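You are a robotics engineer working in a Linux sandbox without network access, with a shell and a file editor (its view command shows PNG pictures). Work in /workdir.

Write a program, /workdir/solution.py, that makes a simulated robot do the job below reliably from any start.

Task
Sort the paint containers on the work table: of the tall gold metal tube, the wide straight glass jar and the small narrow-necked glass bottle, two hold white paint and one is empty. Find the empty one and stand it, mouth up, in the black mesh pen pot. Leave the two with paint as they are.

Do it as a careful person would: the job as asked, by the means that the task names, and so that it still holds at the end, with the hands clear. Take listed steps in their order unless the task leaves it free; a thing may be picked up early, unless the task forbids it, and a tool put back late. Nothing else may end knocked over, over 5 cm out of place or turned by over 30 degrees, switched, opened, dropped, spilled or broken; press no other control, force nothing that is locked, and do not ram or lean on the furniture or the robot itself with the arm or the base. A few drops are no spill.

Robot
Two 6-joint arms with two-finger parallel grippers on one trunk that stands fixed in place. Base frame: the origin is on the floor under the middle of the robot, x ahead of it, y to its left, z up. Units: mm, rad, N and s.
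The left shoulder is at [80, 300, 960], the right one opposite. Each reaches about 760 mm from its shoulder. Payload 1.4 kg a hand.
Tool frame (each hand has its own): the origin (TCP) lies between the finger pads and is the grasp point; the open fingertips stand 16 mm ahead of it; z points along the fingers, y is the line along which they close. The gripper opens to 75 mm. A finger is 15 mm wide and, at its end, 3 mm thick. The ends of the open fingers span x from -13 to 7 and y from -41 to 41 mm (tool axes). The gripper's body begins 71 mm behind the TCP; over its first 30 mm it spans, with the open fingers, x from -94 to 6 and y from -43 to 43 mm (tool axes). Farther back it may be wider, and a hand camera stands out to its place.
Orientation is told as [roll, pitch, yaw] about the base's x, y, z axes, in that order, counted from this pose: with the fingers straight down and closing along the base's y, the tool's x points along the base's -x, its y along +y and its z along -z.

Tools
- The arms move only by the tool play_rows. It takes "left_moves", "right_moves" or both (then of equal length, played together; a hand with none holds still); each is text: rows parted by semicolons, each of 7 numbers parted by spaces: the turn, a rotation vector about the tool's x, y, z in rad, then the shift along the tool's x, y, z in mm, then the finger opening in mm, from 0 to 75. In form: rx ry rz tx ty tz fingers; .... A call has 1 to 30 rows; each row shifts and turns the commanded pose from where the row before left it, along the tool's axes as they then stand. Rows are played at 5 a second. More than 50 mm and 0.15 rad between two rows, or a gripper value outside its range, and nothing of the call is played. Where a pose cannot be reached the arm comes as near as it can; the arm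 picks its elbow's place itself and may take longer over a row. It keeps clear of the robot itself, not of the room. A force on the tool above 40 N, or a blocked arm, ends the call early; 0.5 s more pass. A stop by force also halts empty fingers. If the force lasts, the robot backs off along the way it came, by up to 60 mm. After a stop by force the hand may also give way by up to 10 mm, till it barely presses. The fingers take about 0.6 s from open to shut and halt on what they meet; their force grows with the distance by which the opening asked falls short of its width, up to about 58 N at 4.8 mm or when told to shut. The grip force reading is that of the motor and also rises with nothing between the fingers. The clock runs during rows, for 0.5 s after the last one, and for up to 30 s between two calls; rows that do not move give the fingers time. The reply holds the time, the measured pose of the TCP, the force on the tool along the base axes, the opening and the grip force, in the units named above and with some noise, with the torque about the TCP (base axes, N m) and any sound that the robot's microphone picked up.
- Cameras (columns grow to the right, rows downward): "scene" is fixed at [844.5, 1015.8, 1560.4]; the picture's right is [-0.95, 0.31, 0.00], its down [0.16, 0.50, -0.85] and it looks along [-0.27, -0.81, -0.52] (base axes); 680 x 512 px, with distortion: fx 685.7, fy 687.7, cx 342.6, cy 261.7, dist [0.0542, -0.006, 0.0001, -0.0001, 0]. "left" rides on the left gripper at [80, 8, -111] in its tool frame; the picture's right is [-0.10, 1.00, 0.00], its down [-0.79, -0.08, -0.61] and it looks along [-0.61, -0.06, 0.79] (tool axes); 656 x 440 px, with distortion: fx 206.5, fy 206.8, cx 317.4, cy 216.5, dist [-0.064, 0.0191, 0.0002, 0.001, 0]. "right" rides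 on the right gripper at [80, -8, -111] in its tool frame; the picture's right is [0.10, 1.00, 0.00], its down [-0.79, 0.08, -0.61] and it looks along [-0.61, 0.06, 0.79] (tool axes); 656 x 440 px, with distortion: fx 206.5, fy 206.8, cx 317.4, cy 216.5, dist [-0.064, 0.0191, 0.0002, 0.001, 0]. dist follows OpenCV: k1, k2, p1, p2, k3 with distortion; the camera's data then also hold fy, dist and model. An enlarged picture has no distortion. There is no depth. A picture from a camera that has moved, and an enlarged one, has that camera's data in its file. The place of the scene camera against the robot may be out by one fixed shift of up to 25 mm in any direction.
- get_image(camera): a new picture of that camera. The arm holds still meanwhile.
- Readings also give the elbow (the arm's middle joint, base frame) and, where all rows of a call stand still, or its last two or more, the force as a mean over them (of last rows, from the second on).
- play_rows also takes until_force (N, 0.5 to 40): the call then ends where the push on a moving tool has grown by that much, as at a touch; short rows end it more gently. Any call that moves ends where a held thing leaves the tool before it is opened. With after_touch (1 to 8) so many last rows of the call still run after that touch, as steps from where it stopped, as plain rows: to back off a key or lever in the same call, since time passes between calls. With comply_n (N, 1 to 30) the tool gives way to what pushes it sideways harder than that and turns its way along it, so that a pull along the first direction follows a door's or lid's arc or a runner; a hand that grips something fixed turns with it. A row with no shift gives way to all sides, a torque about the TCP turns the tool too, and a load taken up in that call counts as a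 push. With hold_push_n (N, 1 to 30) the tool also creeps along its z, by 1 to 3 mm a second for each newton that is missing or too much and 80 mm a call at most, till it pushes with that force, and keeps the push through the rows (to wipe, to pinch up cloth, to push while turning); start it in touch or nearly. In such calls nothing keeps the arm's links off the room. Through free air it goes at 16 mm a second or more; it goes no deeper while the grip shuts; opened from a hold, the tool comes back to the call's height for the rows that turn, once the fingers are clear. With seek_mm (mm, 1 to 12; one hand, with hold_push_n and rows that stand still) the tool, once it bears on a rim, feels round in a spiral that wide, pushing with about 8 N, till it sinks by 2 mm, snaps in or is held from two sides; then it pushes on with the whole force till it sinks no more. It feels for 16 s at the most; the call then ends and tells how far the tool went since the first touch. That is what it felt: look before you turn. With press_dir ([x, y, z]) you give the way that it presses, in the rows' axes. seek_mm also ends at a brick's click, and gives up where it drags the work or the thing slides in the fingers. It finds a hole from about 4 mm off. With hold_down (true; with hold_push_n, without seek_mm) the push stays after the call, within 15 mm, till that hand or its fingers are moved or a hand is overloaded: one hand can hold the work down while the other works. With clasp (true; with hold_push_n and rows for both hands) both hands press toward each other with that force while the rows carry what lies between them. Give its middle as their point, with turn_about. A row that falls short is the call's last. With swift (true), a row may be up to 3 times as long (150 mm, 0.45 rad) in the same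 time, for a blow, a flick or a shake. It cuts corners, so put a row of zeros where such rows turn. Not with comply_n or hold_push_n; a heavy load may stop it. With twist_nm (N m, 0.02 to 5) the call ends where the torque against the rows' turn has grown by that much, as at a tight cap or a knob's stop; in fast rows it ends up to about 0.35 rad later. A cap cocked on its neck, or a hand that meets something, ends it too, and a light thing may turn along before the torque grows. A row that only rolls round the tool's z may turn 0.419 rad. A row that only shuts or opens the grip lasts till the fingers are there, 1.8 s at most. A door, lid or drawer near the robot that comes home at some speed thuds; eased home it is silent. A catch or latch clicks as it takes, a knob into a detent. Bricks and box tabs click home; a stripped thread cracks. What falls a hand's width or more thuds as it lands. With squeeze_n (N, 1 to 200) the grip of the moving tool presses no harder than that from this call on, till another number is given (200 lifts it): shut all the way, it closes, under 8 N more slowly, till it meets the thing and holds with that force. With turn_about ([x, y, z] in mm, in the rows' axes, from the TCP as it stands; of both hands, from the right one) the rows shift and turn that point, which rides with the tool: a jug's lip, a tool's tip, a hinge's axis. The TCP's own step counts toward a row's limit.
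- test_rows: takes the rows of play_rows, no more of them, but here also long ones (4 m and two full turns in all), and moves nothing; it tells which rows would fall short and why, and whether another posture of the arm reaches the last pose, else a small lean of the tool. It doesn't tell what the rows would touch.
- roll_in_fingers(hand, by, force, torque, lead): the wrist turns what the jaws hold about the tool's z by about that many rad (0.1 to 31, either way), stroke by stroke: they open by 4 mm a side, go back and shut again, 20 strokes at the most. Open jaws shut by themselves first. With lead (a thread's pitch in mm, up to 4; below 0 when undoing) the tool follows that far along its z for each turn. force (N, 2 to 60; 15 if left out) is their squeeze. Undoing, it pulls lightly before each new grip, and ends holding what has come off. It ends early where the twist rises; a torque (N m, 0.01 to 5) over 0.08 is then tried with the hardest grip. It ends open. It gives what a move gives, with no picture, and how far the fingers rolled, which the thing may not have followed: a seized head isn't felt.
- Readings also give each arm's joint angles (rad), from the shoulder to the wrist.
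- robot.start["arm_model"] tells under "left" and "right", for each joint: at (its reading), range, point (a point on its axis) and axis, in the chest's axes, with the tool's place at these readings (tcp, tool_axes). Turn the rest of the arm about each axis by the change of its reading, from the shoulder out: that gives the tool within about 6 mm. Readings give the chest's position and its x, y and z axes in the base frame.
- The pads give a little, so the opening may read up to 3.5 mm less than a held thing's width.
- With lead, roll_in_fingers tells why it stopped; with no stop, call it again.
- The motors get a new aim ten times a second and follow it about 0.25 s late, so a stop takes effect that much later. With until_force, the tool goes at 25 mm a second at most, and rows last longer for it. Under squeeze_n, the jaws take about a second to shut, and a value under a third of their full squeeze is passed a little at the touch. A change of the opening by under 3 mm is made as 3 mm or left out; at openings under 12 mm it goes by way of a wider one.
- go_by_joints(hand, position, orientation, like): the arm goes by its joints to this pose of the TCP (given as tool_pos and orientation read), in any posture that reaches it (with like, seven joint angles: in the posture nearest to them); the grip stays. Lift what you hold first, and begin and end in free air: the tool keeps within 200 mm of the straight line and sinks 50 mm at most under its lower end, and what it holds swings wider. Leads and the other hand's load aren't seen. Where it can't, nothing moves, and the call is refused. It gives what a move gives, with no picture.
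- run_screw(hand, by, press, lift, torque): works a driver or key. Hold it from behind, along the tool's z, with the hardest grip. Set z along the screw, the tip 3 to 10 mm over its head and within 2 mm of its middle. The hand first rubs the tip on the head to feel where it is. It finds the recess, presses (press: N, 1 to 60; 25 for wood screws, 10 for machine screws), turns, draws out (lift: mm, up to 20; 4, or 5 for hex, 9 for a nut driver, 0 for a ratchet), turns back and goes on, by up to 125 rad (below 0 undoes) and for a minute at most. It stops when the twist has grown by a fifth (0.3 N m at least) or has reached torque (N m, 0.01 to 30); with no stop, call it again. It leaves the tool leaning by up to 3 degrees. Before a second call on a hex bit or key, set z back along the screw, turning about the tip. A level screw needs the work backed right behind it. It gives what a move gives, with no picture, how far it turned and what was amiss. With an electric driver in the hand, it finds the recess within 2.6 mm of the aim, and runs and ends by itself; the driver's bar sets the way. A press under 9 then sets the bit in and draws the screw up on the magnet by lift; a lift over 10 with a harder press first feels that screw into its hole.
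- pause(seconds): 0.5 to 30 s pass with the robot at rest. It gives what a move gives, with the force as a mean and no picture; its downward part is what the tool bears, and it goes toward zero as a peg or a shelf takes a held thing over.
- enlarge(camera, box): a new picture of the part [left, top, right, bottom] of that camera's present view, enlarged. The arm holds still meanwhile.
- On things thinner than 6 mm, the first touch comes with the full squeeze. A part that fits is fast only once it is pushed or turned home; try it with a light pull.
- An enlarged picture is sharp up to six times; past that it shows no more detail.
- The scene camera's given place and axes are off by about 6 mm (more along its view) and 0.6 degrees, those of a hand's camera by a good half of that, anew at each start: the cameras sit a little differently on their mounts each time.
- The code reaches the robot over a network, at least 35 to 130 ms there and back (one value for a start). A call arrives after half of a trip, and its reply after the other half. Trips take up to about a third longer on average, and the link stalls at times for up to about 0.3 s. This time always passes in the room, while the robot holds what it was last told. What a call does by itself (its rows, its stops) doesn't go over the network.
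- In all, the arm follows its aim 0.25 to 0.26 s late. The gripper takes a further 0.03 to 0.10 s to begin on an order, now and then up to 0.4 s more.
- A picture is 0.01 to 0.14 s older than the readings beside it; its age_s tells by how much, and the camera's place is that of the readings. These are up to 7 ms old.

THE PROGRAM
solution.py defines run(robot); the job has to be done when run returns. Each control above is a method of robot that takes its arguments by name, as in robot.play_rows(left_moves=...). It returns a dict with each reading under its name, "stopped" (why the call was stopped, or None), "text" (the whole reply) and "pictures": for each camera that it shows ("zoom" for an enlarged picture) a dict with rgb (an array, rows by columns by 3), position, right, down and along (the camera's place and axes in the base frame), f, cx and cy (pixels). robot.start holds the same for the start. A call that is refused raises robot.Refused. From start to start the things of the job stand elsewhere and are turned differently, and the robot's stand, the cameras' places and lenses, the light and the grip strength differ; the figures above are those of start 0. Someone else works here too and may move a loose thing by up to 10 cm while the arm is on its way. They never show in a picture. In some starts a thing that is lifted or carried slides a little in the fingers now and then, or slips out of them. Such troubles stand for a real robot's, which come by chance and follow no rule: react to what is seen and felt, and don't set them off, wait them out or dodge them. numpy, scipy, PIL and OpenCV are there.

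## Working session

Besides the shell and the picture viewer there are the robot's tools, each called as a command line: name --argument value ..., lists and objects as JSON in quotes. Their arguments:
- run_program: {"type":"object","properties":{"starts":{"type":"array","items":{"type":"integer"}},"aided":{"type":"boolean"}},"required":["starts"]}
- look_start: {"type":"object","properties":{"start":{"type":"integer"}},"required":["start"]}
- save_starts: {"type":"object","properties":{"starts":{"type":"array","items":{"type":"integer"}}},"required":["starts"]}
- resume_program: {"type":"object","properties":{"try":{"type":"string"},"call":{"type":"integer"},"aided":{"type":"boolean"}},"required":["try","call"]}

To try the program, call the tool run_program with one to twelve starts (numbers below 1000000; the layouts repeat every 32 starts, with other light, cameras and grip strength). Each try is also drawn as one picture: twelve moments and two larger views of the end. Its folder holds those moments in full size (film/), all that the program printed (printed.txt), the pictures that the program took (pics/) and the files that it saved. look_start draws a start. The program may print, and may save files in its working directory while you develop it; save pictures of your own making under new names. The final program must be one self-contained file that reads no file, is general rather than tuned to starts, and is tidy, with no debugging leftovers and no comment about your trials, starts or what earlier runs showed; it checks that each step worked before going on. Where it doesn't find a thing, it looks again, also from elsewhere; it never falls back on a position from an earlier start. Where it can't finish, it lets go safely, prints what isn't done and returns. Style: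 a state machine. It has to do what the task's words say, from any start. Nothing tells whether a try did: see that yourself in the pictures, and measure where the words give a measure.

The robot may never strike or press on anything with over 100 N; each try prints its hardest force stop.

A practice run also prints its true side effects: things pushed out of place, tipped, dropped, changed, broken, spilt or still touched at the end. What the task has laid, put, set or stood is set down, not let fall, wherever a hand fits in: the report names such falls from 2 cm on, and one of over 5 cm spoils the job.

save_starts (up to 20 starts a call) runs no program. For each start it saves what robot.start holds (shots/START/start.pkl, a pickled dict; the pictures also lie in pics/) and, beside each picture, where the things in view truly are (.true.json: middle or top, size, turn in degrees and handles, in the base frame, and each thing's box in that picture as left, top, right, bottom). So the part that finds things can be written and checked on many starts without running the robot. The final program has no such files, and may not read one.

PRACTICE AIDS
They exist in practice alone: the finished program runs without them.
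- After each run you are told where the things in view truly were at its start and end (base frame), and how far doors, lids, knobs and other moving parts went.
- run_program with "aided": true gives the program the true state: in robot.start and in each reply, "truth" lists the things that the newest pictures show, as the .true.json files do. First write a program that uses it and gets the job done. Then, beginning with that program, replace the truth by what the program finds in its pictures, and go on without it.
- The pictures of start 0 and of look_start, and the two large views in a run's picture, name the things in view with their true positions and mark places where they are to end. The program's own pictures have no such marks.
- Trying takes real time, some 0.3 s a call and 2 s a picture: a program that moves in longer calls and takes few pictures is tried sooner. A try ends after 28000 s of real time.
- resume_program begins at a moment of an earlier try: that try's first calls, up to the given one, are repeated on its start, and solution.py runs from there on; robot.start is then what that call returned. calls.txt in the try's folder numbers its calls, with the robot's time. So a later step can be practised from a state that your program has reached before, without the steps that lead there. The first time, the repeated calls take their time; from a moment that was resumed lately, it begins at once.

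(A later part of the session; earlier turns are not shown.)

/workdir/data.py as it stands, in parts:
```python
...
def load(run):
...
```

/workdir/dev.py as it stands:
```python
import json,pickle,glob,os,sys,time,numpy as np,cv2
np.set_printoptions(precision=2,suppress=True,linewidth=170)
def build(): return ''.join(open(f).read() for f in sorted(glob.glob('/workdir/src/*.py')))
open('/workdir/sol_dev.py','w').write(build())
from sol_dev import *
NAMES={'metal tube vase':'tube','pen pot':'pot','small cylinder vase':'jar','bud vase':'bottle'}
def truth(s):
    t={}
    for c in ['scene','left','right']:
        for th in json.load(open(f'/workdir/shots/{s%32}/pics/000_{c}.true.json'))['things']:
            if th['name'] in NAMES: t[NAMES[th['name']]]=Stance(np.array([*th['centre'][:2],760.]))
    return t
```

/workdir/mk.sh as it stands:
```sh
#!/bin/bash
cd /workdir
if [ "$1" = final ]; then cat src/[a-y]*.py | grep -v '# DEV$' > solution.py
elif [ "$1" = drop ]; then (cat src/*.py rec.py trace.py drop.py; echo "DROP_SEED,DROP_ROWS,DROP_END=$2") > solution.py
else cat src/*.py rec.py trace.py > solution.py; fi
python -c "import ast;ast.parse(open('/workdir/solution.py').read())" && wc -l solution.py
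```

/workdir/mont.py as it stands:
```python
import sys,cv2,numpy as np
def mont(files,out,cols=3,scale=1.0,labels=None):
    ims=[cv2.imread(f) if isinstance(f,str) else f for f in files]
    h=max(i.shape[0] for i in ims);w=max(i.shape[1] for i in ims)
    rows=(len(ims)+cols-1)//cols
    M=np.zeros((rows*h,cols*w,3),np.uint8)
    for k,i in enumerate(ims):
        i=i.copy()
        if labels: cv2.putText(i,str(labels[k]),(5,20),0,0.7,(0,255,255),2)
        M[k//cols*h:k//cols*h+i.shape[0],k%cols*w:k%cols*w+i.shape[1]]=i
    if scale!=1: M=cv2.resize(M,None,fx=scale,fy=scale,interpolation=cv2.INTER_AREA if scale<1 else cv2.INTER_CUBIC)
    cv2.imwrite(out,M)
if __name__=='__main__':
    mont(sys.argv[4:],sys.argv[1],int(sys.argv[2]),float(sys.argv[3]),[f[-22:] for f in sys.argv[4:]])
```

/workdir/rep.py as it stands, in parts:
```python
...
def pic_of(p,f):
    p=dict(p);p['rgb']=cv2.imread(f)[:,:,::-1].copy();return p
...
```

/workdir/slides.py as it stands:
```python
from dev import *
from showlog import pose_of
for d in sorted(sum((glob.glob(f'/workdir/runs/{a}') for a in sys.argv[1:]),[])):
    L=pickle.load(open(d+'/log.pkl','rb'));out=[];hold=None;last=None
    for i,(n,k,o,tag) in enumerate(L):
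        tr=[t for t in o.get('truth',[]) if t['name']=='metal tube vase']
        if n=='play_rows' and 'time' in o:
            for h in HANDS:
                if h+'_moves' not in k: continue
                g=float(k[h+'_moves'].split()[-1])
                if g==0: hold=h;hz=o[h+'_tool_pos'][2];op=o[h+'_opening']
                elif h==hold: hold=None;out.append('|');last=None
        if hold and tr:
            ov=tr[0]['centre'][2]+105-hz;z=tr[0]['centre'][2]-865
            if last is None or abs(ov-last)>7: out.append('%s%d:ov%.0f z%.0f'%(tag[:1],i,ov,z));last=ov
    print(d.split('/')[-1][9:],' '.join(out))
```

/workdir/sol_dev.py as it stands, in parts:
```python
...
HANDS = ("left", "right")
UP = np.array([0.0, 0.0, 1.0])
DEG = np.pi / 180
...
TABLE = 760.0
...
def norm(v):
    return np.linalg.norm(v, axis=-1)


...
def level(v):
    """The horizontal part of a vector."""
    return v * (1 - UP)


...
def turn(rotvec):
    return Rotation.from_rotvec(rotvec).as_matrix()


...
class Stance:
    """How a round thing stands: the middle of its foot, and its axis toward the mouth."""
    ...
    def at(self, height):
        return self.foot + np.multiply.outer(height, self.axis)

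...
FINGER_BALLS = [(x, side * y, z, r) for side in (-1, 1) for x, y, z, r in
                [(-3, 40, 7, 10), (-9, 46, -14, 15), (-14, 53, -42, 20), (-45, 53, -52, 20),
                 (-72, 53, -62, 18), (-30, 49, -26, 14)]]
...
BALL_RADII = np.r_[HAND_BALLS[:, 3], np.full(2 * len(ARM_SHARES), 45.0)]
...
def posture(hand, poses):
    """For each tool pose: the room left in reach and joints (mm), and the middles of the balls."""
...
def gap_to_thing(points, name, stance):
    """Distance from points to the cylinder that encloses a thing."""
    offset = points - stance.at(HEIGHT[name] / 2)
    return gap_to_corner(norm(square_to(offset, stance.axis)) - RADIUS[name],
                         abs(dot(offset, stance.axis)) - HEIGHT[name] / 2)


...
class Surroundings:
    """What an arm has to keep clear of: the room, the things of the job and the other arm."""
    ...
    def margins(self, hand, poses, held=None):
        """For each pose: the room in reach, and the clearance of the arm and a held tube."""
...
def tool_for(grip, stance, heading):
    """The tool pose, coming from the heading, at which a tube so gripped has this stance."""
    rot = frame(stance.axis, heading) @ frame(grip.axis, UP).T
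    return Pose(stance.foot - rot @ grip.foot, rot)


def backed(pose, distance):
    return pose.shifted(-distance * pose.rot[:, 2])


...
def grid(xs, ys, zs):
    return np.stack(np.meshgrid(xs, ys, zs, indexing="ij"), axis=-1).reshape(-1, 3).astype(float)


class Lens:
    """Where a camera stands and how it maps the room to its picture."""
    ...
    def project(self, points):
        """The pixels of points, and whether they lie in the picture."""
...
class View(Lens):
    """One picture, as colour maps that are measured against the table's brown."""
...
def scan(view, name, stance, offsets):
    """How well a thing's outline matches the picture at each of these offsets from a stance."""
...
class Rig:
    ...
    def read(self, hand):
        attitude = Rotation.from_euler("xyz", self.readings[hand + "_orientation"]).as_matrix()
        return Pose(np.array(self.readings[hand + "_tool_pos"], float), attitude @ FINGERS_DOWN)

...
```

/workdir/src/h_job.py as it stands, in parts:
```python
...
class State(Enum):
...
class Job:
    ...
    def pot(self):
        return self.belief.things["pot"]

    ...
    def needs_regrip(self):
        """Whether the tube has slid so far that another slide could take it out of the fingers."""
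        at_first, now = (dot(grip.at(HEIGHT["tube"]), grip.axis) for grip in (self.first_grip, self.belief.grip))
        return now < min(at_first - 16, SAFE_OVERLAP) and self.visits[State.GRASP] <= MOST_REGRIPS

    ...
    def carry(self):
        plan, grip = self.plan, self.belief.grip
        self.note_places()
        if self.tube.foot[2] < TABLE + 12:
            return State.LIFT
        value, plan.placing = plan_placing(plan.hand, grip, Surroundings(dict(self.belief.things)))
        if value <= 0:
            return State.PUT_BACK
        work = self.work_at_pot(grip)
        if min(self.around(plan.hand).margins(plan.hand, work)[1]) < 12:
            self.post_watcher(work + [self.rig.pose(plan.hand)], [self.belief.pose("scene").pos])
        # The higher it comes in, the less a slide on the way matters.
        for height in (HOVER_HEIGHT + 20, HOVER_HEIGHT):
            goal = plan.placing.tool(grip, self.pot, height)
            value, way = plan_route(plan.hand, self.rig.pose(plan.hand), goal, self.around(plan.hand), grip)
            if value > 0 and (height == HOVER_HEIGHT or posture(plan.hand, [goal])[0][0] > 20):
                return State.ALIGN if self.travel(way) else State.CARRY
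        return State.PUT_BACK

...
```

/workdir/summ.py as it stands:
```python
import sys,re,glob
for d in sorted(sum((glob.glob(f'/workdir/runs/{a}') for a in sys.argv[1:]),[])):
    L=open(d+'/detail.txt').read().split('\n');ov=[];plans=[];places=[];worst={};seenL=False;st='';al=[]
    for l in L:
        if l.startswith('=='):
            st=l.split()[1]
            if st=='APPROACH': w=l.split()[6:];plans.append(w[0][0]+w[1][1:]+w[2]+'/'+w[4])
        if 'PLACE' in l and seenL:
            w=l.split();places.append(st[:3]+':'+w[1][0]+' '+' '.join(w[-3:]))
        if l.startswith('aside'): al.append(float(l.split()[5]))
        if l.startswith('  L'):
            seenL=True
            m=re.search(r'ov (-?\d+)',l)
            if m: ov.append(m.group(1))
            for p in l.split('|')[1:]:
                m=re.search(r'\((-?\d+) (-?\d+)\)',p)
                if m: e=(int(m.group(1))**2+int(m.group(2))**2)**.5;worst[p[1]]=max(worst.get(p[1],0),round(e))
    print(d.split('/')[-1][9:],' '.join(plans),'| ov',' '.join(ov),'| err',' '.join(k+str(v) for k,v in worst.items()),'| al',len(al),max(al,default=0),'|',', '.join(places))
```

run_program --starts '[56,57,58,59,60,61,62,63,64,65,66,67]' --aided true

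```text
start 56: the program ran to its end; ended at 61 s after 67 calls; force stops 0; side effects: none; picture: runs/016_start56/film.png
truly, at the start (base frame, mm): metal tube vase middle [517.0, 137.0, 865.0], turned 92.0 degrees; pen pot middle [699.0, 11.0, 809.0], turned -142.0 degrees; bud vase middle [517.0, -67.0, 835.0], turned -135.0 degrees; small cylinder vase middle [521.0, 236.0, 837.0], turned -9.0 degrees; stapler arm middle [650.0, -201.0, 801.0], turned to -0.0 degrees (shut 0.0, open 9.0); stapler middle [650.0, -200.0, 776.0], turned -96.0 degrees; message card middle [720.0, 270.0, 760.0], its own corners [[779.0, 314.0, 760.0], [653.0, 301.0, 760.0], [661.0, 226.0, 760.0], [787.0, 239.0, 760.0]], 100% lying open; tape dispenser middle [740.0, -200.0, 796.0], turned -80.0 degrees
truly, at the end (base frame, mm): metal tube vase middle [708.0, 6.0, 869.0], turned 119.0 degrees; pen pot middle [699.0, 11.0, 809.0], turned -141.0 degrees; bud vase middle [517.0, -67.0, 835.0], turned -135.0 degrees; small cylinder vase middle [521.0, 236.0, 837.0], turned -9.0 degrees; stapler arm middle [650.0, -201.0, 801.0], turned to -0.0 degrees (shut 0.0, open 9.0); stapler middle [650.0, -200.0, 776.0], turned -96.0 degrees; tape dispenser middle [740.0, -200.0, 796.0], turned -80.0 degrees; small spray bottle middle [880.0, -220.0, 872.0], turned -180.0 degrees; ball of twine middle [860.0, -70.0, 795.0], turned -90.0 degrees; small spray bottle trigger middle [911.0, -220.0, 940.0], turned to -0.0 degrees (shut 0.0, open 20.0)
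truly, parts that move: stapler arm turns from 0 (shut) to 9 (open) degrees: -0 at the start, -0 to -0 on the way, -0 at the end; small spray bottle trigger turns from 0 (shut) to 20 (open) degrees: -0 at the start, -0 to -0 on the way, -0 at the end
Done: the empty tube stands mouth up in the pen pot.
RAI SUR PLA APP REA GRA LIF CAR ALI INS REL VER

start 57: the program ran to its end; ended at 63 s after 69 calls; force stops 0; side effects: none; picture: runs/016_start57/film.png
truly, at the start (base frame, mm): metal tube vase middle [591.0, 79.0, 865.0], turned -23.0 degrees; pen pot middle [651.0, -42.0, 809.0], turned 104.0 degrees; bud vase middle [485.0, -9.0, 835.0], turned 148.0 degrees; small cylinder vase middle [483.0, 293.0, 837.0], turned -21.0 degrees; stapler arm middle [600.0, -201.0, 801.0], turned to -0.0 degrees (shut 0.0, open 9.0); stapler middle [600.0, -200.0, 776.0], turned -96.0 degrees; message card middle [670.0, 270.0, 760.0], its own corners [[729.0, 314.0, 760.0], [603.0, 301.0, 760.0], [611.0, 226.0, 760.0], [737.0, 239.0, 760.0]], 100% lying open; tape dispenser middle [690.0, -200.0, 796.0], turned -80.0 degrees; small spray bottle middle [830.0, -220.0, 872.0], turned -180.0 degrees
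truly, at the end (base frame, mm): metal tube vase middle [660.0, -42.0, 869.0], turned -38.0 degrees; pen pot middle [652.0, -42.0, 809.0], turned 104.0 degrees; bud vase middle [485.0, -9.0, 835.0], turned 148.0 degrees; small cylinder vase middle [483.0, 293.0, 837.0], turned -21.0 degrees; stapler arm middle [600.0, -201.0, 801.0], turned to -0.0 degrees (shut 0.0, open 9.0); stapler middle [600.0, -200.0, 776.0], turned -96.0 degrees; tape dispenser middle [690.0, -200.0, 796.0], turned -80.0 degrees; ball of twine middle [810.0, -70.0, 795.0], turned -90.0 degrees; message card middle [670.0, 270.0, 760.0], its own corners [[729.0, 314.0, 760.0], [603.0, 301.0, 760.0], [611.0, 226.0, 760.0], [737.0, 239.0, 760.0]], 100% lying open; small spray bottle middle [830.0, -220.0, 872.0], turned -180.0 degrees; small spray bottle trigger middle [861.0, -220.0, 940.0], turned to -0.0 degrees (shut 0.0, open 20.0)
truly, parts that move: stapler arm turns from 0 (shut) to 9 (open) degrees: -0 at the start, -0 to -0 on the way, -0 at the end; small spray bottle trigger turns from 0 (shut) to 20 (open) degrees: -0 at the start, -0 to -0 on the way, -0 at the end
Done: the empty tube stands mouth up in the pen pot.
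RAI SUR PLA APP REA GRA LIF CAR ALI INS REL VER

start 58: the program ran to its end; ended at 79 s after 84 calls; force stops 0; side effects: none; picture: runs/016_start58/film.png
truly, at the start (base frame, mm): metal tube vase middle [714.0, -23.0, 865.0], turned 110.0 degrees; pen pot middle [641.0, -143.0, 809.0], turned -161.0 degrees; bud vase middle [539.0, -284.0, 835.0], turned 63.0 degrees; small cylinder vase middle [593.0, 123.0, 837.0], turned 6.0 degrees; stapler arm middle [650.0, -301.0, 801.0], turned to -0.0 degrees (shut 0.0, open 9.0); stapler middle [650.0, -300.0, 776.0], turned -96.0 degrees; tape dispenser middle [740.0, -300.0, 796.0], turned -80.0 degrees; message card middle [720.0, 170.0, 760.0], its own corners [[779.0, 214.0, 760.0], [653.0, 201.0, 760.0], [661.0, 126.0, 760.0], [787.0, 139.0, 760.0]], 100% lying open
truly, at the end (base frame, mm): metal tube vase middle [646.0, -145.0, 869.0], turned 63.0 degrees; pen pot middle [641.0, -143.0, 809.0], turned -161.0 degrees; bud vase middle [539.0, -284.0, 835.0], turned 63.0 degrees; small cylinder vase middle [593.0, 123.0, 837.0], turned 6.0 degrees; stapler arm middle [650.0, -301.0, 801.0], turned to -0.0 degrees (shut 0.0, open 9.0); message card middle [720.0, 170.0, 760.0], its own corners [[779.0, 214.0, 760.0], [653.0, 201.0, 760.0], [661.0, 126.0, 760.0], [787.0, 139.0, 760.0]], 100% lying open; stapler middle [650.0, -300.0, 776.0], turned -96.0 degrees
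truly, parts that move: stapler arm turns from 0 (shut) to 9 (open) degrees: -0 at the start, -0 to -0 on the way, -0 at the end; small spray bottle trigger turns from 0 (shut) to 20 (open) degrees: -0 at the start, -0 to -0 on the way, -0 at the end
Done: the empty tube stands mouth up in the pen pot.
RAI SUR PLA APP REA GRA LIF CAR ALI INS REL VER

start 59: the program ran to its end; ended at 73 s after 78 calls; force stops 0; side effects: none; picture: runs/016_start59/film.png
truly, at the start (base frame, mm): metal tube vase middle [721.0, 4.0, 865.0], turned 44.0 degrees; pen pot middle [611.0, -20.0, 809.0], turned -150.0 degrees; bud vase middle [499.0, 22.0, 835.0], turned 18.0 degrees; small cylinder vase middle [550.0, 194.0, 837.0], turned -27.0 degrees; stapler arm middle [650.0, -251.0, 801.0], turned to -0.0 degrees (shut 0.0, open 9.0); stapler middle [650.0, -250.0, 776.0], turned -96.0 degrees; message card middle [720.0, 220.0, 760.0], its own corners [[779.0, 264.0, 760.0], [653.0, 251.0, 760.0], [661.0, 176.0, 760.0], [787.0, 189.0, 760.0]], 100% lying open; tape dispenser middle [740.0, -250.0, 796.0], turned -80.0 degrees
truly, at the end (base frame, mm): metal tube vase middle [616.0, -21.0, 869.0], turned 92.0 degrees; pen pot middle [611.0, -20.0, 809.0], turned -150.0 degrees; bud vase middle [499.0, 22.0, 835.0], turned 18.0 degrees; small cylinder vase middle [550.0, 194.0, 837.0], turned -27.0 degrees; stapler arm middle [650.0, -251.0, 801.0], turned to -0.0 degrees (shut 0.0, open 9.0); stapler middle [650.0, -250.0, 776.0], turned -96.0 degrees; tape dispenser middle [740.0, -250.0, 796.0], turned -80.0 degrees
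truly, parts that move: stapler arm turns from 0 (shut) to 9 (open) degrees: -0 at the start, -0 to -0 on the way, -0 at the end; small spray bottle trigger turns from 0 (shut) to 20 (open) degrees: -0 at the start, -0 to -0 on the way, -0 at the end
Done: the empty tube stands mouth up in the pen pot.
RAI SUR PLA APP REA GRA LIF CAR ALI INS REL VER

start 60: the program ran to its end; ended at 68 s after 80 calls; force stops 0; side effects: none; picture: runs/016_start60/film.png
truly, at the start (base frame, mm): metal tube vase middle [702.0, 125.0, 865.0], turned 82.0 degrees; pen pot middle [635.0, -34.0, 809.0], turned 67.0 degrees; bud vase middle [507.0, -165.0, 835.0], turned 143.0 degrees; small cylinder vase middle [515.0, 115.0, 837.0], turned 178.0 degrees; stapler arm middle [600.0, -251.0, 801.0], turned to -0.0 degrees (shut 0.0, open 9.0); stapler middle [600.0, -250.0, 776.0], turned -96.0 degrees; message card middle [670.0, 220.0, 760.0], its own corners [[729.0, 264.0, 760.0], [603.0, 251.0, 760.0], [611.0, 176.0, 760.0], [737.0, 189.0, 760.0]], 100% lying open; tape dispenser middle [690.0, -250.0, 796.0], turned -80.0 degrees; small spray bottle middle [830.0, -270.0, 872.0], turned -180.0 degrees
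truly, at the end (base frame, mm): metal tube vase middle [637.0, -38.0, 869.0], turned 103.0 degrees; pen pot middle [635.0, -34.0, 809.0], turned 67.0 degrees; bud vase middle [507.0, -165.0, 835.0], turned 143.0 degrees; small cylinder vase middle [515.0, 115.0, 837.0], turned 178.0 degrees; stapler arm middle [600.0, -251.0, 801.0], turned to -0.0 degrees (shut 0.0, open 9.0); stapler middle [600.0, -250.0, 776.0], turned -96.0 degrees; tape dispenser middle [690.0, -250.0, 796.0], turned -80.0 degrees; small spray bottle middle [830.0, -270.0, 872.0], turned -180.0 degrees; small spray bottle trigger middle [861.0, -270.0, 940.0], turned to -0.0 degrees (shut 0.0, open 20.0); ball of twine middle [810.0, -120.0, 795.0], turned -90.0 degrees; message card middle [670.0, 220.0, 760.0], its own corners [[729.0, 264.0, 760.0], [603.0, 251.0, 760.0], [611.0, 176.0, 760.0], [737.0, 189.0, 760.0]], 100% lying open
truly, parts that move: stapler arm turns from 0 (shut) to 9 (open) degrees: -0 at the start, -0 to -0 on the way, -0 at the end; small spray bottle trigger turns from 0 (shut) to 20 (open) degrees: -0 at the start, -0 to -0 on the way, -0 at the end
Done: the empty tube stands mouth up in the pen pot.
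RAI SUR PLA APP REA GRA LIF CAR CAR CAR ALI INS REL VER

start 61: the program ran to its end; ended at 61 s after 65 calls; force stops 0; side effects: none; picture: runs/016_start61/film.png
truly, at the start (base frame, mm): metal tube vase middle [493.0, 24.0, 865.0], turned 134.0 degrees; pen pot middle [593.0, -10.0, 809.0], turned -110.0 degrees; bud vase middle [493.0, -184.0, 835.0], turned -26.0 degrees; small cylinder vase middle [518.0, 188.0, 837.0], turned 16.0 degrees; stapler arm middle [650.0, -251.0, 801.0], turned to -0.0 degrees (shut 0.0, open 9.0); stapler middle [650.0, -250.0, 776.0], turned -96.0 degrees; message card middle [720.0, 220.0, 760.0], its own corners [[779.0, 264.0, 760.0], [653.0, 251.0, 760.0], [661.0, 176.0, 760.0], [787.0, 189.0, 760.0]], 100% lying open; tape dispenser middle [740.0, -250.0, 796.0], turned -80.0 degrees
truly, at the end (base frame, mm): metal tube vase middle [599.0, -11.0, 869.0], turned 126.0 degrees; pen pot middle [593.0, -10.0, 809.0], turned -110.0 degrees; bud vase middle [493.0, -184.0, 835.0], turned -26.0 degrees; small cylinder vase middle [518.0, 188.0, 837.0], turned 16.0 degrees; stapler arm middle [650.0, -251.0, 801.0], turned to -0.0 degrees (shut 0.0, open 9.0); stapler middle [650.0, -250.0, 776.0], turned -96.0 degrees; tape dispenser middle [740.0, -250.0, 796.0], turned -80.0 degrees
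truly, parts that move: stapler arm turns from 0 (shut) to 9 (open) degrees: -0 at the start, -0 to -0 on the way, -0 at the end; small spray bottle trigger turns from 0 (shut) to 20 (open) degrees: -0 at the start, -0 to -0 on the way, -0 at the end
Done: the empty tube stands mouth up in the pen pot.
RAI SUR PLA APP REA GRA LIF CAR ALI INS REL VER

start 62: the program ran to its end; ended at 122 s after 126 calls; force stops 0; side effects: none; picture: runs/016_start62/film.png
truly, at the start (base frame, mm): metal tube vase middle [514.0, 240.0, 865.0], turned 172.0 degrees; pen pot middle [627.0, -55.0, 809.0], turned -155.0 degrees; bud vase middle [509.0, 50.0, 835.0], turned 35.0 degrees; small cylinder vase middle [541.0, 365.0, 837.0], turned 115.0 degrees; stapler arm middle [650.0, -201.0, 801.0], turned to -0.0 degrees (shut 0.0, open 9.0); stapler middle [650.0, -200.0, 776.0], turned -96.0 degrees; tape dispenser middle [740.0, -200.0, 796.0], turned -80.0 degrees; message card middle [720.0, 270.0, 760.0], its own corners [[779.0, 314.0, 760.0], [653.0, 301.0, 760.0], [661.0, 226.0, 760.0], [787.0, 239.0, 760.0]], 100% lying open
truly, at the end (base frame, mm): metal tube vase middle [637.0, -51.0, 869.0], turned 120.0 degrees; pen pot middle [627.0, -55.0, 809.0], turned -155.0 degrees; bud vase middle [509.0, 50.0, 835.0], turned 35.0 degrees; small cylinder vase middle [541.0, 365.0, 837.0], turned 115.0 degrees; stapler arm middle [650.0, -201.0, 801.0], turned to -0.0 degrees (shut 0.0, open 9.0); stapler middle [650.0, -200.0, 776.0], turned -96.0 degrees
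truly, parts that move: stapler arm turns from 0 (shut) to 9 (open) degrees: -0 at the start, -0 to -0 on the way, -0 at the end; small spray bottle trigger turns from 0 (shut) to 20 (open) degrees: -0 at the start, -0 to -0 on the way, -0 at the end
Done: the empty tube stands mouth up in the pen pot.
RAI SUR PLA APP REA GRA LIF PUT PLA APP REA GRA LIF CAR ALI INS REL VER

start 63: the program ran to its end; ended at 66 s after 73 calls; force stops 0; side effects: none; picture: runs/016_start63/film.png
truly, at the start (base frame, mm): metal tube vase middle [649.0, 31.0, 865.0], turned 82.0 degrees; pen pot middle [565.0, -71.0, 809.0], turned 1.0 degrees; bud vase middle [505.0, -193.0, 835.0], turned 120.0 degrees; small cylinder vase middle [577.0, 193.0, 837.0], turned -7.0 degrees; stapler arm middle [650.0, -251.0, 801.0], turned to -0.0 degrees (shut 0.0, open 9.0); stapler middle [650.0, -250.0, 776.0], turned -96.0 degrees; message card middle [720.0, 220.0, 760.0], its own corners [[779.0, 264.0, 760.0], [653.0, 251.0, 760.0], [661.0, 176.0, 760.0], [787.0, 189.0, 760.0]], 100% lying open; tape dispenser middle [740.0, -250.0, 796.0], turned -80.0 degrees
truly, at the end (base frame, mm): metal tube vase middle [581.0, -76.0, 869.0], turned 51.0 degrees; pen pot middle [570.0, -75.0, 809.0], turned 1.0 degrees; bud vase middle [505.0, -193.0, 835.0], turned 120.0 degrees; small cylinder vase middle [577.0, 193.0, 837.0], turned -7.0 degrees
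truly, parts that move: stapler arm turns from 0 (shut) to 9 (open) degrees: -0 at the start, -0 to -0 on the way, -0 at the end; small spray bottle trigger turns from 0 (shut) to 20 (open) degrees: -0 at the start, -0 to -0 on the way, -0 at the end
Done: the empty tube stands mouth up in the pen pot.
RAI SUR PLA APP REA GRA LIF CAR ALI INS REL VER

start 64: the program ran to its end; ended at 65 s after 77 calls; force stops 0; side effects: none; picture: runs/016_start64/film.png
truly, at the start (base frame, mm): metal tube vase middle [702.0, 143.0, 865.0], turned 58.0 degrees; pen pot middle [653.0, 15.0, 809.0], turned 17.0 degrees; bud vase middle [551.0, -195.0, 835.0], turned 14.0 degrees; small cylinder vase middle [502.0, 331.0, 837.0], turned 0.0 degrees; stapler arm middle [650.0, -201.0, 801.0], turned to -0.0 degrees (shut 0.0, open 9.0); stapler middle [650.0, -200.0, 776.0], turned -96.0 degrees; message card middle [720.0, 270.0, 760.0], its own corners [[779.0, 314.0, 760.0], [653.0, 301.0, 760.0], [661.0, 226.0, 760.0], [787.0, 239.0, 760.0]], 100% lying open; tape dispenser middle [740.0, -200.0, 796.0], turned -80.0 degrees
truly, at the end (base frame, mm): metal tube vase middle [657.0, 14.0, 869.0], turned 46.0 degrees; pen pot middle [653.0, 15.0, 809.0], turned 17.0 degrees; bud vase middle [551.0, -195.0, 835.0], turned 14.0 degrees; small cylinder vase middle [502.0, 331.0, 837.0], turned 0.0 degrees; stapler arm middle [650.0, -201.0, 801.0], turned to -0.0 degrees (shut 0.0, open 9.0); stapler middle [650.0, -200.0, 776.0], turned -96.0 degrees; tape dispenser middle [740.0, -200.0, 796.0], turned -80.0 degrees; small spray bottle middle [880.0, -220.0, 872.0], turned -180.0 degrees; ball of twine middle [860.0, -70.0, 795.0], turned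 -90.0 degrees; small spray bottle trigger middle [911.0, -220.0, 940.0], turned to -0.0 degrees (shut 0.0, open 20.0)
truly, parts that move: stapler arm turns from 0 (shut) to 9 (open) degrees: -0 at the start, -0 to -0 on the way, -0 at the end; small spray bottle trigger turns from 0 (shut) to 20 (open) degrees: -0 at the start, -0 to -0 on the way, -0 at the end
Done: the empty tube stands mouth up in the pen pot.
RAI SUR PLA APP REA GRA LIF CAR ALI INS REL VER

start 65: the program ran to its end; ended at 101 s after 108 calls; force stops 0; side effects: none; picture: runs/016_start65/film.png
truly, at the start (base frame, mm): metal tube vase middle [668.0, 86.0, 865.0], turned -173.0 degrees; pen pot middle [637.0, -123.0, 809.0], turned 90.0 degrees; bud vase middle [487.0, -109.0, 835.0], turned -80.0 degrees; small cylinder vase middle [542.0, 118.0, 837.0], turned 167.0 degrees; stapler arm middle [600.0, -301.0, 801.0], turned to -0.0 degrees (shut 0.0, open 9.0); stapler middle [600.0, -300.0, 776.0], turned -96.0 degrees; tape dispenser middle [690.0, -300.0, 796.0], turned -80.0 degrees; message card middle [670.0, 170.0, 760.0], its own corners [[729.0, 214.0, 760.0], [603.0, 201.0, 760.0], [611.0, 126.0, 760.0], [737.0, 139.0, 760.0]], 100% lying open; small spray bottle middle [830.0, -320.0, 872.0], turned -180.0 degrees; ball of twine middle [810.0, -170.0, 795.0], turned -90.0 degrees
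truly, at the end (base frame, mm): metal tube vase middle [642.0, -128.0, 869.0], turned -157.0 degrees; pen pot middle [637.0, -123.0, 809.0], turned 90.0 degrees; bud vase middle [487.0, -109.0, 835.0], turned -80.0 degrees; small cylinder vase middle [542.0, 118.0, 837.0], turned 167.0 degrees; stapler arm middle [600.0, -301.0, 801.0], turned to -0.0 degrees (shut 0.0, open 9.0); stapler middle [600.0, -300.0, 776.0], turned -96.0 degrees; message card middle [670.0, 170.0, 760.0], its own corners [[729.0, 214.0, 760.0], [603.0, 201.0, 760.0], [611.0, 126.0, 760.0], [737.0, 139.0, 760.0]], 100% lying open; tape dispenser middle [690.0, -300.0, 796.0], turned -80.0 degrees
truly, parts that move: stapler arm turns from 0 (shut) to 9 (open) degrees: -0 at the start, -0 to -0 on the way, -0 at the end; small spray bottle trigger turns from 0 (shut) to 20 (open) degrees: -0 at the start, -0 to -0 on the way, -0 at the end
   STOPPED 36 stopped in row 5 (left hand): the held thing left the tool; the commanded pose is now the measured one
CARRY was cut short: stopped in row 5 (left hand): the held thing left the tool; the commanded pose is now the measured one
Done: the empty tube stands mouth up in the pen pot.
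RAI SUR PLA APP REA GRA LIF CAR REC SUR PLA APP REA GRA LIF CAR ALI INS REL VER

start 66: the program ran to its end; ended at 66 s after 74 calls; force stops 0; side effects: none; picture: runs/016_start66/film.png
truly, at the start (base frame, mm): metal tube vase middle [581.0, 75.0, 865.0], turned 175.0 degrees; pen pot middle [729.0, 31.0, 809.0], turned 148.0 degrees; bud vase middle [485.0, -120.0, 835.0], turned 55.0 degrees; small cylinder vase middle [589.0, 295.0, 837.0], turned -34.0 degrees; stapler arm middle [650.0, -201.0, 801.0], turned to -0.0 degrees (shut 0.0, open 9.0); stapler middle [650.0, -200.0, 776.0], turned -96.0 degrees; message card middle [720.0, 270.0, 760.0], its own corners [[779.0, 314.0, 760.0], [653.0, 301.0, 760.0], [661.0, 226.0, 760.0], [787.0, 239.0, 760.0]], 100% lying open; tape dispenser middle [740.0, -200.0, 796.0], turned -80.0 degrees
truly, at the end (base frame, mm): metal tube vase middle [735.0, 28.0, 869.0], turned 177.0 degrees; pen pot middle [729.0, 31.0, 809.0], turned 148.0 degrees; bud vase middle [485.0, -120.0, 835.0], turned 55.0 degrees; small cylinder vase middle [589.0, 295.0, 837.0], turned -34.0 degrees; stapler arm middle [650.0, -201.0, 801.0], turned to -0.0 degrees (shut 0.0, open 9.0); stapler middle [650.0, -200.0, 776.0], turned -96.0 degrees; tape dispenser middle [740.0, -200.0, 796.0], turned -80.0 degrees; ball of twine middle [860.0, -70.0, 795.0], turned -90.0 degrees; small spray bottle middle [880.0, -220.0, 872.0], turned -180.0 degrees
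truly, parts that move: stapler arm turns from 0 (shut) to 9 (open) degrees: -0 at the start, -0 to -0 on the way, -0 at the end; small spray bottle trigger turns from 0 (shut) to 20 (open) degrees: -0 at the start, -0 to -0 on the way, -0 at the end
Done: the empty tube stands mouth up in the pen pot.
RAI SUR PLA APP REA GRA LIF CAR ALI INS REL VER

start 67: the program ran to its end; ended at 69 s after 75 calls; force stops 0; side effects: none; picture: runs/016_start67/film.png
truly, at the start (base frame, mm): metal tube vase middle [528.0, 123.0, 865.0], turned -85.0 degrees; pen pot middle [619.0, -17.0, 809.0], turned -4.0 degrees; bud vase middle [490.0, 21.0, 835.0], turned -55.0 degrees; small cylinder vase middle [536.0, 313.0, 837.0], turned -93.0 degrees; stapler arm middle [650.0, -201.0, 801.0], turned to -0.0 degrees (shut 0.0, open 9.0); stapler middle [650.0, -200.0, 776.0], turned -96.0 degrees; message card middle [720.0, 270.0, 760.0], its own corners [[779.0, 314.0, 760.0], [653.0, 301.0, 760.0], [661.0, 226.0, 760.0], [787.0, 239.0, 760.0]], 100% lying open; tape dispenser middle [740.0, -200.0, 796.0], turned -80.0 degrees
truly, at the end (base frame, mm): metal tube vase middle [627.0, -17.0, 869.0], turned -72.0 degrees; pen pot middle [619.0, -17.0, 809.0], turned -4.0 degrees; bud vase middle [490.0, 21.0, 835.0], turned -55.0 degrees; small cylinder vase middle [536.0, 313.0, 837.0], turned -93.0 degrees; stapler arm middle [650.0, -201.0, 801.0], turned to -0.0 degrees (shut 0.0, open 9.0); stapler middle [650.0, -200.0, 776.0], turned -96.0 degrees
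truly, parts that move: stapler arm turns from 0 (shut) to 9 (open) degrees: -0 at the start, -0 to -0 on the way, -0 at the end; small spray bottle trigger turns from 0 (shut) to 20 (open) degrees: -0 at the start, -0 to -0 on the way, -0 at the end
Done: the empty tube stands mouth up in the pen pot.
RAI SUR PLA APP REA GRA LIF CAR ALI INS REL VER
```

View /workdir/v/lying.png

```text
The path /workdir/v/lying.png does not exist. Please provide a valid path.
```

```bash
cd /workdir; python summ.py '016*'; python slides.py '016*'; python - <<'E'
from dev import *
from mont import mont
ims=[];lab=[]
for s in (1,5,6,10,11,15):
    d=f'/workdir/runs/015_start{s}';L=pickle.load(open(d+'/log.pkl','rb'));o=L[-1][2]
    t=[t for t in o['truth'] if t['name'].startswith('metal')][0]
    f=sorted(glob.glob(d+'/pics/*scene.png'))[-1];im=cv2.imread(f);p=dict(L[0][2]['pictures']['scene'],rgb=im)
    print(s,f[-14:],len(L))
    u,v=Lens(p).project(np.array(t['centre']))[0].astype(int)
    im=cv2.copyMakeBorder(im,90,90,90,90,0)[v:v+180,u:u+180]
    ims.append(cv2.resize((255*(im/255.)**.7).astype(np.uint8),None,fx=2.3,fy=2.3,interpolation=cv2.INTER_CUBIC));lab.append(str(s))
mont(ims,'v/lying.png',3,1,lab)
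E
```

```text
56 l170p25/10 | ov 44 43 41 36 36 36 36 46 | err t6 b11 j6 p6 | al 2 2.6 | 
57 l146p20/7 | ov 65 66 66 64 65 65 67 66 | err t9 b10 j8 p10 | al 2 1.3 | VER:t s7l5r7 was l5r7
58 r132p15/0 | ov 78 77 80 78 76 77 77 77 83 82 | err t15 b12 j12 p13 | al 3 2.4 | 
59 l170p5/0 | ov 35 33 35 36 39 38 39 44 | err t7 b6 j6 p7 | al 2 1.8 | 
60 l146p15/0 | ov 69 48 14 17 15 15 13 13 13 14 | err t8 b4 j5 p4 | al 3 3.1 | 
61 l146p20/0 | ov 63 66 64 64 63 63 66 | err t6 b8 j7 p6 | al 2 2.2 | 
62 r146p15/0 r146p15/0 | ov 42 47 47 46 47 46 43 43 42 41 49 53 | err t8 b10 j11 p9 | al 3 3.2 | 
63 l146p15/0 | ov 60 59 60 59 59 58 62 66 | err t13 b10 j7 p9 | al 2 2.0 | 
64 l146p10/0 | ov 64 63 66 65 64 66 66 65 63 | err t4 b5 j6 p4 | al 3 2.0 | 
65 l170p15/10 l170p10/7 | ov 32 36 37 37 34 34 34 34 30 | err t10 b9 j6 p11 | al 2 1.9 | 
66 l146p10/7 | ov 61 64 58 57 57 55 54 63 | err t9 b13 j10 p11 | al 2 1.4 | 
67 r170p20/0 | ov 45 44 41 44 44 48 42 43 | err t10 b5 j11 p8 | al 2 2.6 | 
56 G25:ov31 z0 |
57 G25:ov74 z0 |
58 G33:ov78 z0 |
59 G34:ov20 z0 C49:ov27 z146 |
60 G29:ov78 z0 C36:ov11 z77 |
61 G26:ov68 z0 |
62 G36:ov57 z0 L38:ov33 z3 | G65:ov52 z0 L67:ov33 z4 |
63 G29:ov57 z0 |
64 G29:ov90 z0 |
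65 G29:ov42 z0 L30:ov33 z1 C36:ov-76 z0 | G66:ov40 z0 A88:ov32 z112 |
66 G29:ov37 z0 C40:ov29 z154 |
67 G31:ov25 z0 |
1 /047_scene.png 39
5 /051_scene.png 42
6 /052_scene.png 43
10 /050_scene.png 42
11 /047_scene.png 39
15 /056_scene.png 47
```

View /workdir/v/lying.png

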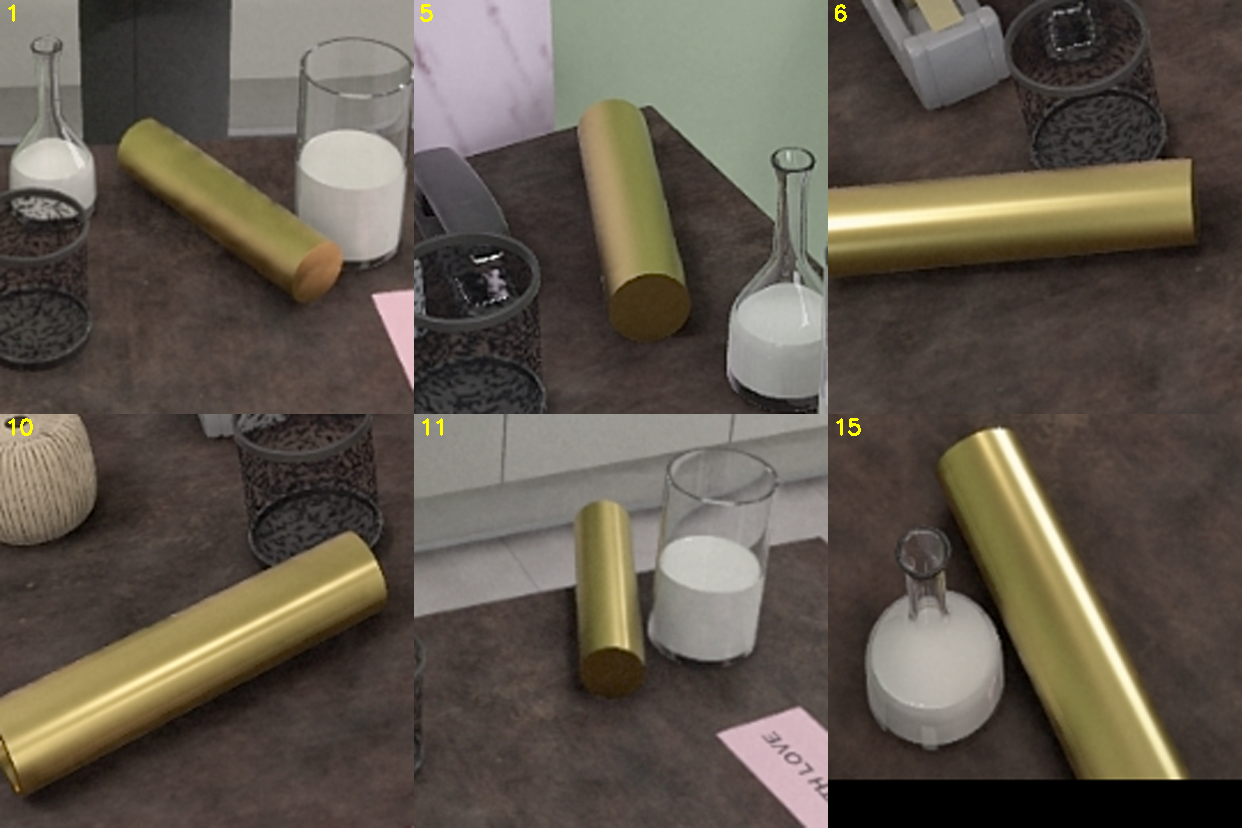

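```bash
cd /workdir; sed -n '/== GRASP/,$p' runs/016_start60/detail.txt | sed 's/ | b.*| p/ | p/'; python - <<'E'
from dev import *
for r in ('016_start65','012_start52'):
    L=pickle.load(open(f'/workdir/runs/{r}/log.pkl','rb'))
    for i in range(28,38):
        n,k,o,tag=L[i]
        if n=='play_rows': print(r,i,tag,o['time'],o['left_tool_pos'],o['left_opening'],len(k['left_moves'].split(';')),o['stopped'] and o['stopped'][:18],[t['centre'] for t in o.get('truth',[]) if t['name'][:5]=='metal'])
E
```

```text
== GRASP call 27 t 28.5
== LIFT call 29 t 31.3
  L6 c35 | t s7l7r8 701 123 (-1 -1) z31 t1 (-1 t1) | p s7l5r8 634 -35 (-1 -1) ov 69
== CARRY call 35 t 35.0
  L7 c39 | t s5l6   686 127 (4 7) z114 t5 (37 t7) | p s6r6   633 -35 (-2 -1) ov 48
== CARRY call 39 t 38.8
  L8 c43 | t s8l9r9 664 127 (-0 3) z114 t6 (0 t6) | p s7r6   634 -34 (-1 0) ov 14
== CARRY call 43 t 41.0
  L9 c47 | t s7l9r8 598 22 (1 3) z146 t2 (1 t2) | p s7r6   634 -34 (-1 0) ov 17
  L10 c51 | t s7l9r8 639 -37 (1 2) z148 t2 (-0 t1) | p s7r6   635 -34 (-0 0) ov 15
== ALIGN call 51 t 47.4 left h146 p15 lean 0
  L11 c54 | t s8l9r8 638 -38 (0 1) z149 t2 (1 t1) | p s7r6   635 -34 (-0 0) ov 15
aside 8.7 above 51 doubt 2.9 tilt 1.8
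  L12 c58 | t s8l9r8 633 -35 (-0 1) z117 t1 (-1 t1) | p s7r6   635 -34 (-0 0) ov 13
aside 3.6 above 19 doubt 3.1 tilt 0.6
  L13 c62 | t s8l8r9 634 -34 (-1 -1) z111 t0 (0 t1) | p s7r6   635 -34 (-0 -0) ov 13
aside 1.5 above 13 doubt 2.9 tilt 0.1
== INSERT call 62 t 51.0
  L14 c67 | t s7l8r8 634 -33 (-1 -0) z61 t0 (0 t1) | p s7r6   635 -34 (-0 -0) ov 13
  L15 c72 | t s6l8r7 635 -38 (-2 -3) z5 t2 (0 t2) | p s7r6   635 -35 (-0 -1) ov 14
== RELEASE call 72 t 58.2
== VERIFY call 76 t 63.9
  L16 c80 | t s7l4r6 636 -38 (-1 0) z5 t1 (1 t0) | p s7l6r6 633 -35 (-2 -1)
016_start65 28 GRASP 29.6 [679.9, 66.6, 928.4] 58.0 1 None [[668.0, 86.0, 865.0]]
016_start65 29 GRASP 31.1 [679.8, 66.5, 928.1] 45.2 1 None [[668.0, 86.0, 865.0]]
016_start65 30 LIFT 33.2 [677.8, 66.9, 937.7] 44.9 4 None [[662.0, 87.0, 866.0]]
016_start65 31 LIFT 34.4 [678.0, 67.3, 944.4] 44.9 3 None [[662.0, 87.0, 872.0]]
016_start65 32 LIFT 35.6 [680.2, 66.2, 956.6] 44.9 3 None [[667.0, 86.0, 883.0]]
016_start65 36 CARRY 39.0 [669.4, 70.4, 1046.3] 0.0 9 stopped in row 5 ( [[670.0, 73.0, 865.0]]
016_start65 37 RECOVER 39.8 [669.3, 70.4, 1046.4] 0.0 1 None [[669.0, 74.0, 865.0]]
012_start52 28 GRASP 28.0 [717.1, 162.5, 920.7] 58.0 1 None [[699.0, 159.0, 865.0]]
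012_start52 29 GRASP 29.5 [717.2, 162.5, 920.5] 45.5 1 None [[699.0, 158.0, 865.0]]
012_start52 30 LIFT 30.9 [713.7, 163.5, 922.6] 45.4 4 None [[692.0, 160.0, 866.0]]
012_start52 31 LIFT 32.3 [714.7, 163.7, 941.0] 45.4 4 None [[694.0, 160.0, 884.0]]
012_start52 32 LIFT 33.2 [716.8, 164.1, 950.6] 45.4 2 None [[697.0, 159.0, 894.0]]
012_start52 36 CARRY 36.4 [715.8, 164.0, 1002.5] 0.0 17 stopped in row 4 ( [[726.0, 157.0, 867.0]]
012_start52 37 RECOVER 37.1 [715.8, 164.0, 1002.5] 0.0 1 None [[719.0, 161.0, 866.0]]
```

```bash
cd /workdir; cat > t_lie.py <<'E'
from dev import *
from rep import pic_of
def lying(mid,a):
    ax=np.array([np.cos(a),np.sin(a),0]);return Stance(level(mid)+(TABLE+24)*UP-105*ax,ax)
def case(run,idx=-1):
    d=f'/workdir/runs/{run}';L=pickle.load(open(d+'/log.pkl','rb'));T={}
    for e in L:
        for t in e[2].get('truth',[]):
            if t['name'] in NAMES: T[NAMES[t['name']]]=t
    things={n:Stance(np.array([*t['centre'][:2],TABLE])) for n,t in T.items()}
    if run.startswith('015'):
        v=View('scene',pic_of(L[0][2]['pictures']['scene'],sorted(glob.glob(d+'/pics/*scene.png'))[-1]),None,np.zeros((0,4)))
        off=grid(range(-24,25,6),range(-24,25,6),[-10,0,10]);mid=np.array(T['tube']['centre'])
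        a=max(np.arange(0,180,5)*DEG,key=lambda a:scan(v,'tube',lying(mid,a),off).max())
    else: mid=np.array(T['tube']['centre']);a=30*DEG
    return things,mid,a,T
FOOT={'015_start1':1,'015_start5':1,'015_start11':1,'015_start6':-1,'015_start10':-1,'015_start15':0,'008_start13':-1}
for run,ft in FOOT.items():
    things,mid,a,T=case(run)
    for flip in (0,np.pi):
        tube=lying(mid,a+flip)
        if ft and ft*(tube.foot-mid)@(np.array([1,1,0]) if run=='015_start5' else np.array([1,0,0]))<0: continue
        around=Surroundings({n:s for n,s in things.items() if n!='tube'});ok=[]
        for hand,h,p,side in product(HANDS,(20,45,70,105,140,165,190),np.arange(-60,61,10),(-10,0,10)):
            axis=np.array([-np.cos(p*DEG),0,-np.sin(p*DEG)]);g=Stance(3*UP-h*axis,axis)
            pose=tool_for(g,tube,turn(side*DEG*tube.axis)@-UP)
            room,clear=around.margins(hand,[backed(pose,60),backed(pose,30),pose])
            balls=posture(hand,[pose])[1][0][len(FINGER_BALLS):];own=(gap_to_thing(balls,'tube',tube)-BALL_RADII[len(FINGER_BALLS):]).min()
            if room.min()>2 and clear.min()>1 and own>3: ok.append((hand[0],h,int(p),round(room.min()),round(clear.min())))
        print(run,'foot',tube.foot[:2].round(),'mouth',tube.at(210.)[:2].round(),len(ok),sorted(set(o[:3] for o in ok))[:14])
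E
python t_lie.py
```

```text
015_start1 foot [613.  84.] mouth [441. -36.] 0 []
015_start5 foot [ 583. -111.] mouth [ 511. -309.] 0 []
015_start11 foot [597. 166.] mouth [407. 254.] 0 []
015_start6 foot [678. -66.] mouth [ 876. -138.] 0 []
015_start10 foot [663.  19.] mouth [861.  91.] 0 []
015_start15 foot [784. -78.] mouth [586.  -6.] 0 []
015_start15 foot [586.  -6.] mouth [784. -78.] 14 [('l', 20, -50), ('l', 20, -40), ('l', 45, -50), ('r', 20, -50), ('r', 20, -40), ('r', 45, -50)]
008_start13 foot [635. -12.] mouth [817.  92.] 4 [('r', 20, -50), ('r', 45, -50)]
```

```bash
cd /workdir; python - <<'E'
p='src/h_job.py';s=open(p).read()
s=s.replace("""        if self.tube.foot[2] < TABLE + 12:
            return State.LIFT
        value, plan.placing""","""        if self.tube.foot[2] < TABLE + 12:
            return State.LIFT
        if self.needs_regrip() and 2 * norm(level(self.tube.foot - self.home)) < norm(self.pot.foot - self.home):
            return State.PUT_BACK
        value, plan.placing""")
open(p,'w').write(s)
E
./mk.sh drop "1,(3,30),False"
```

```text
1471 solution.py
```

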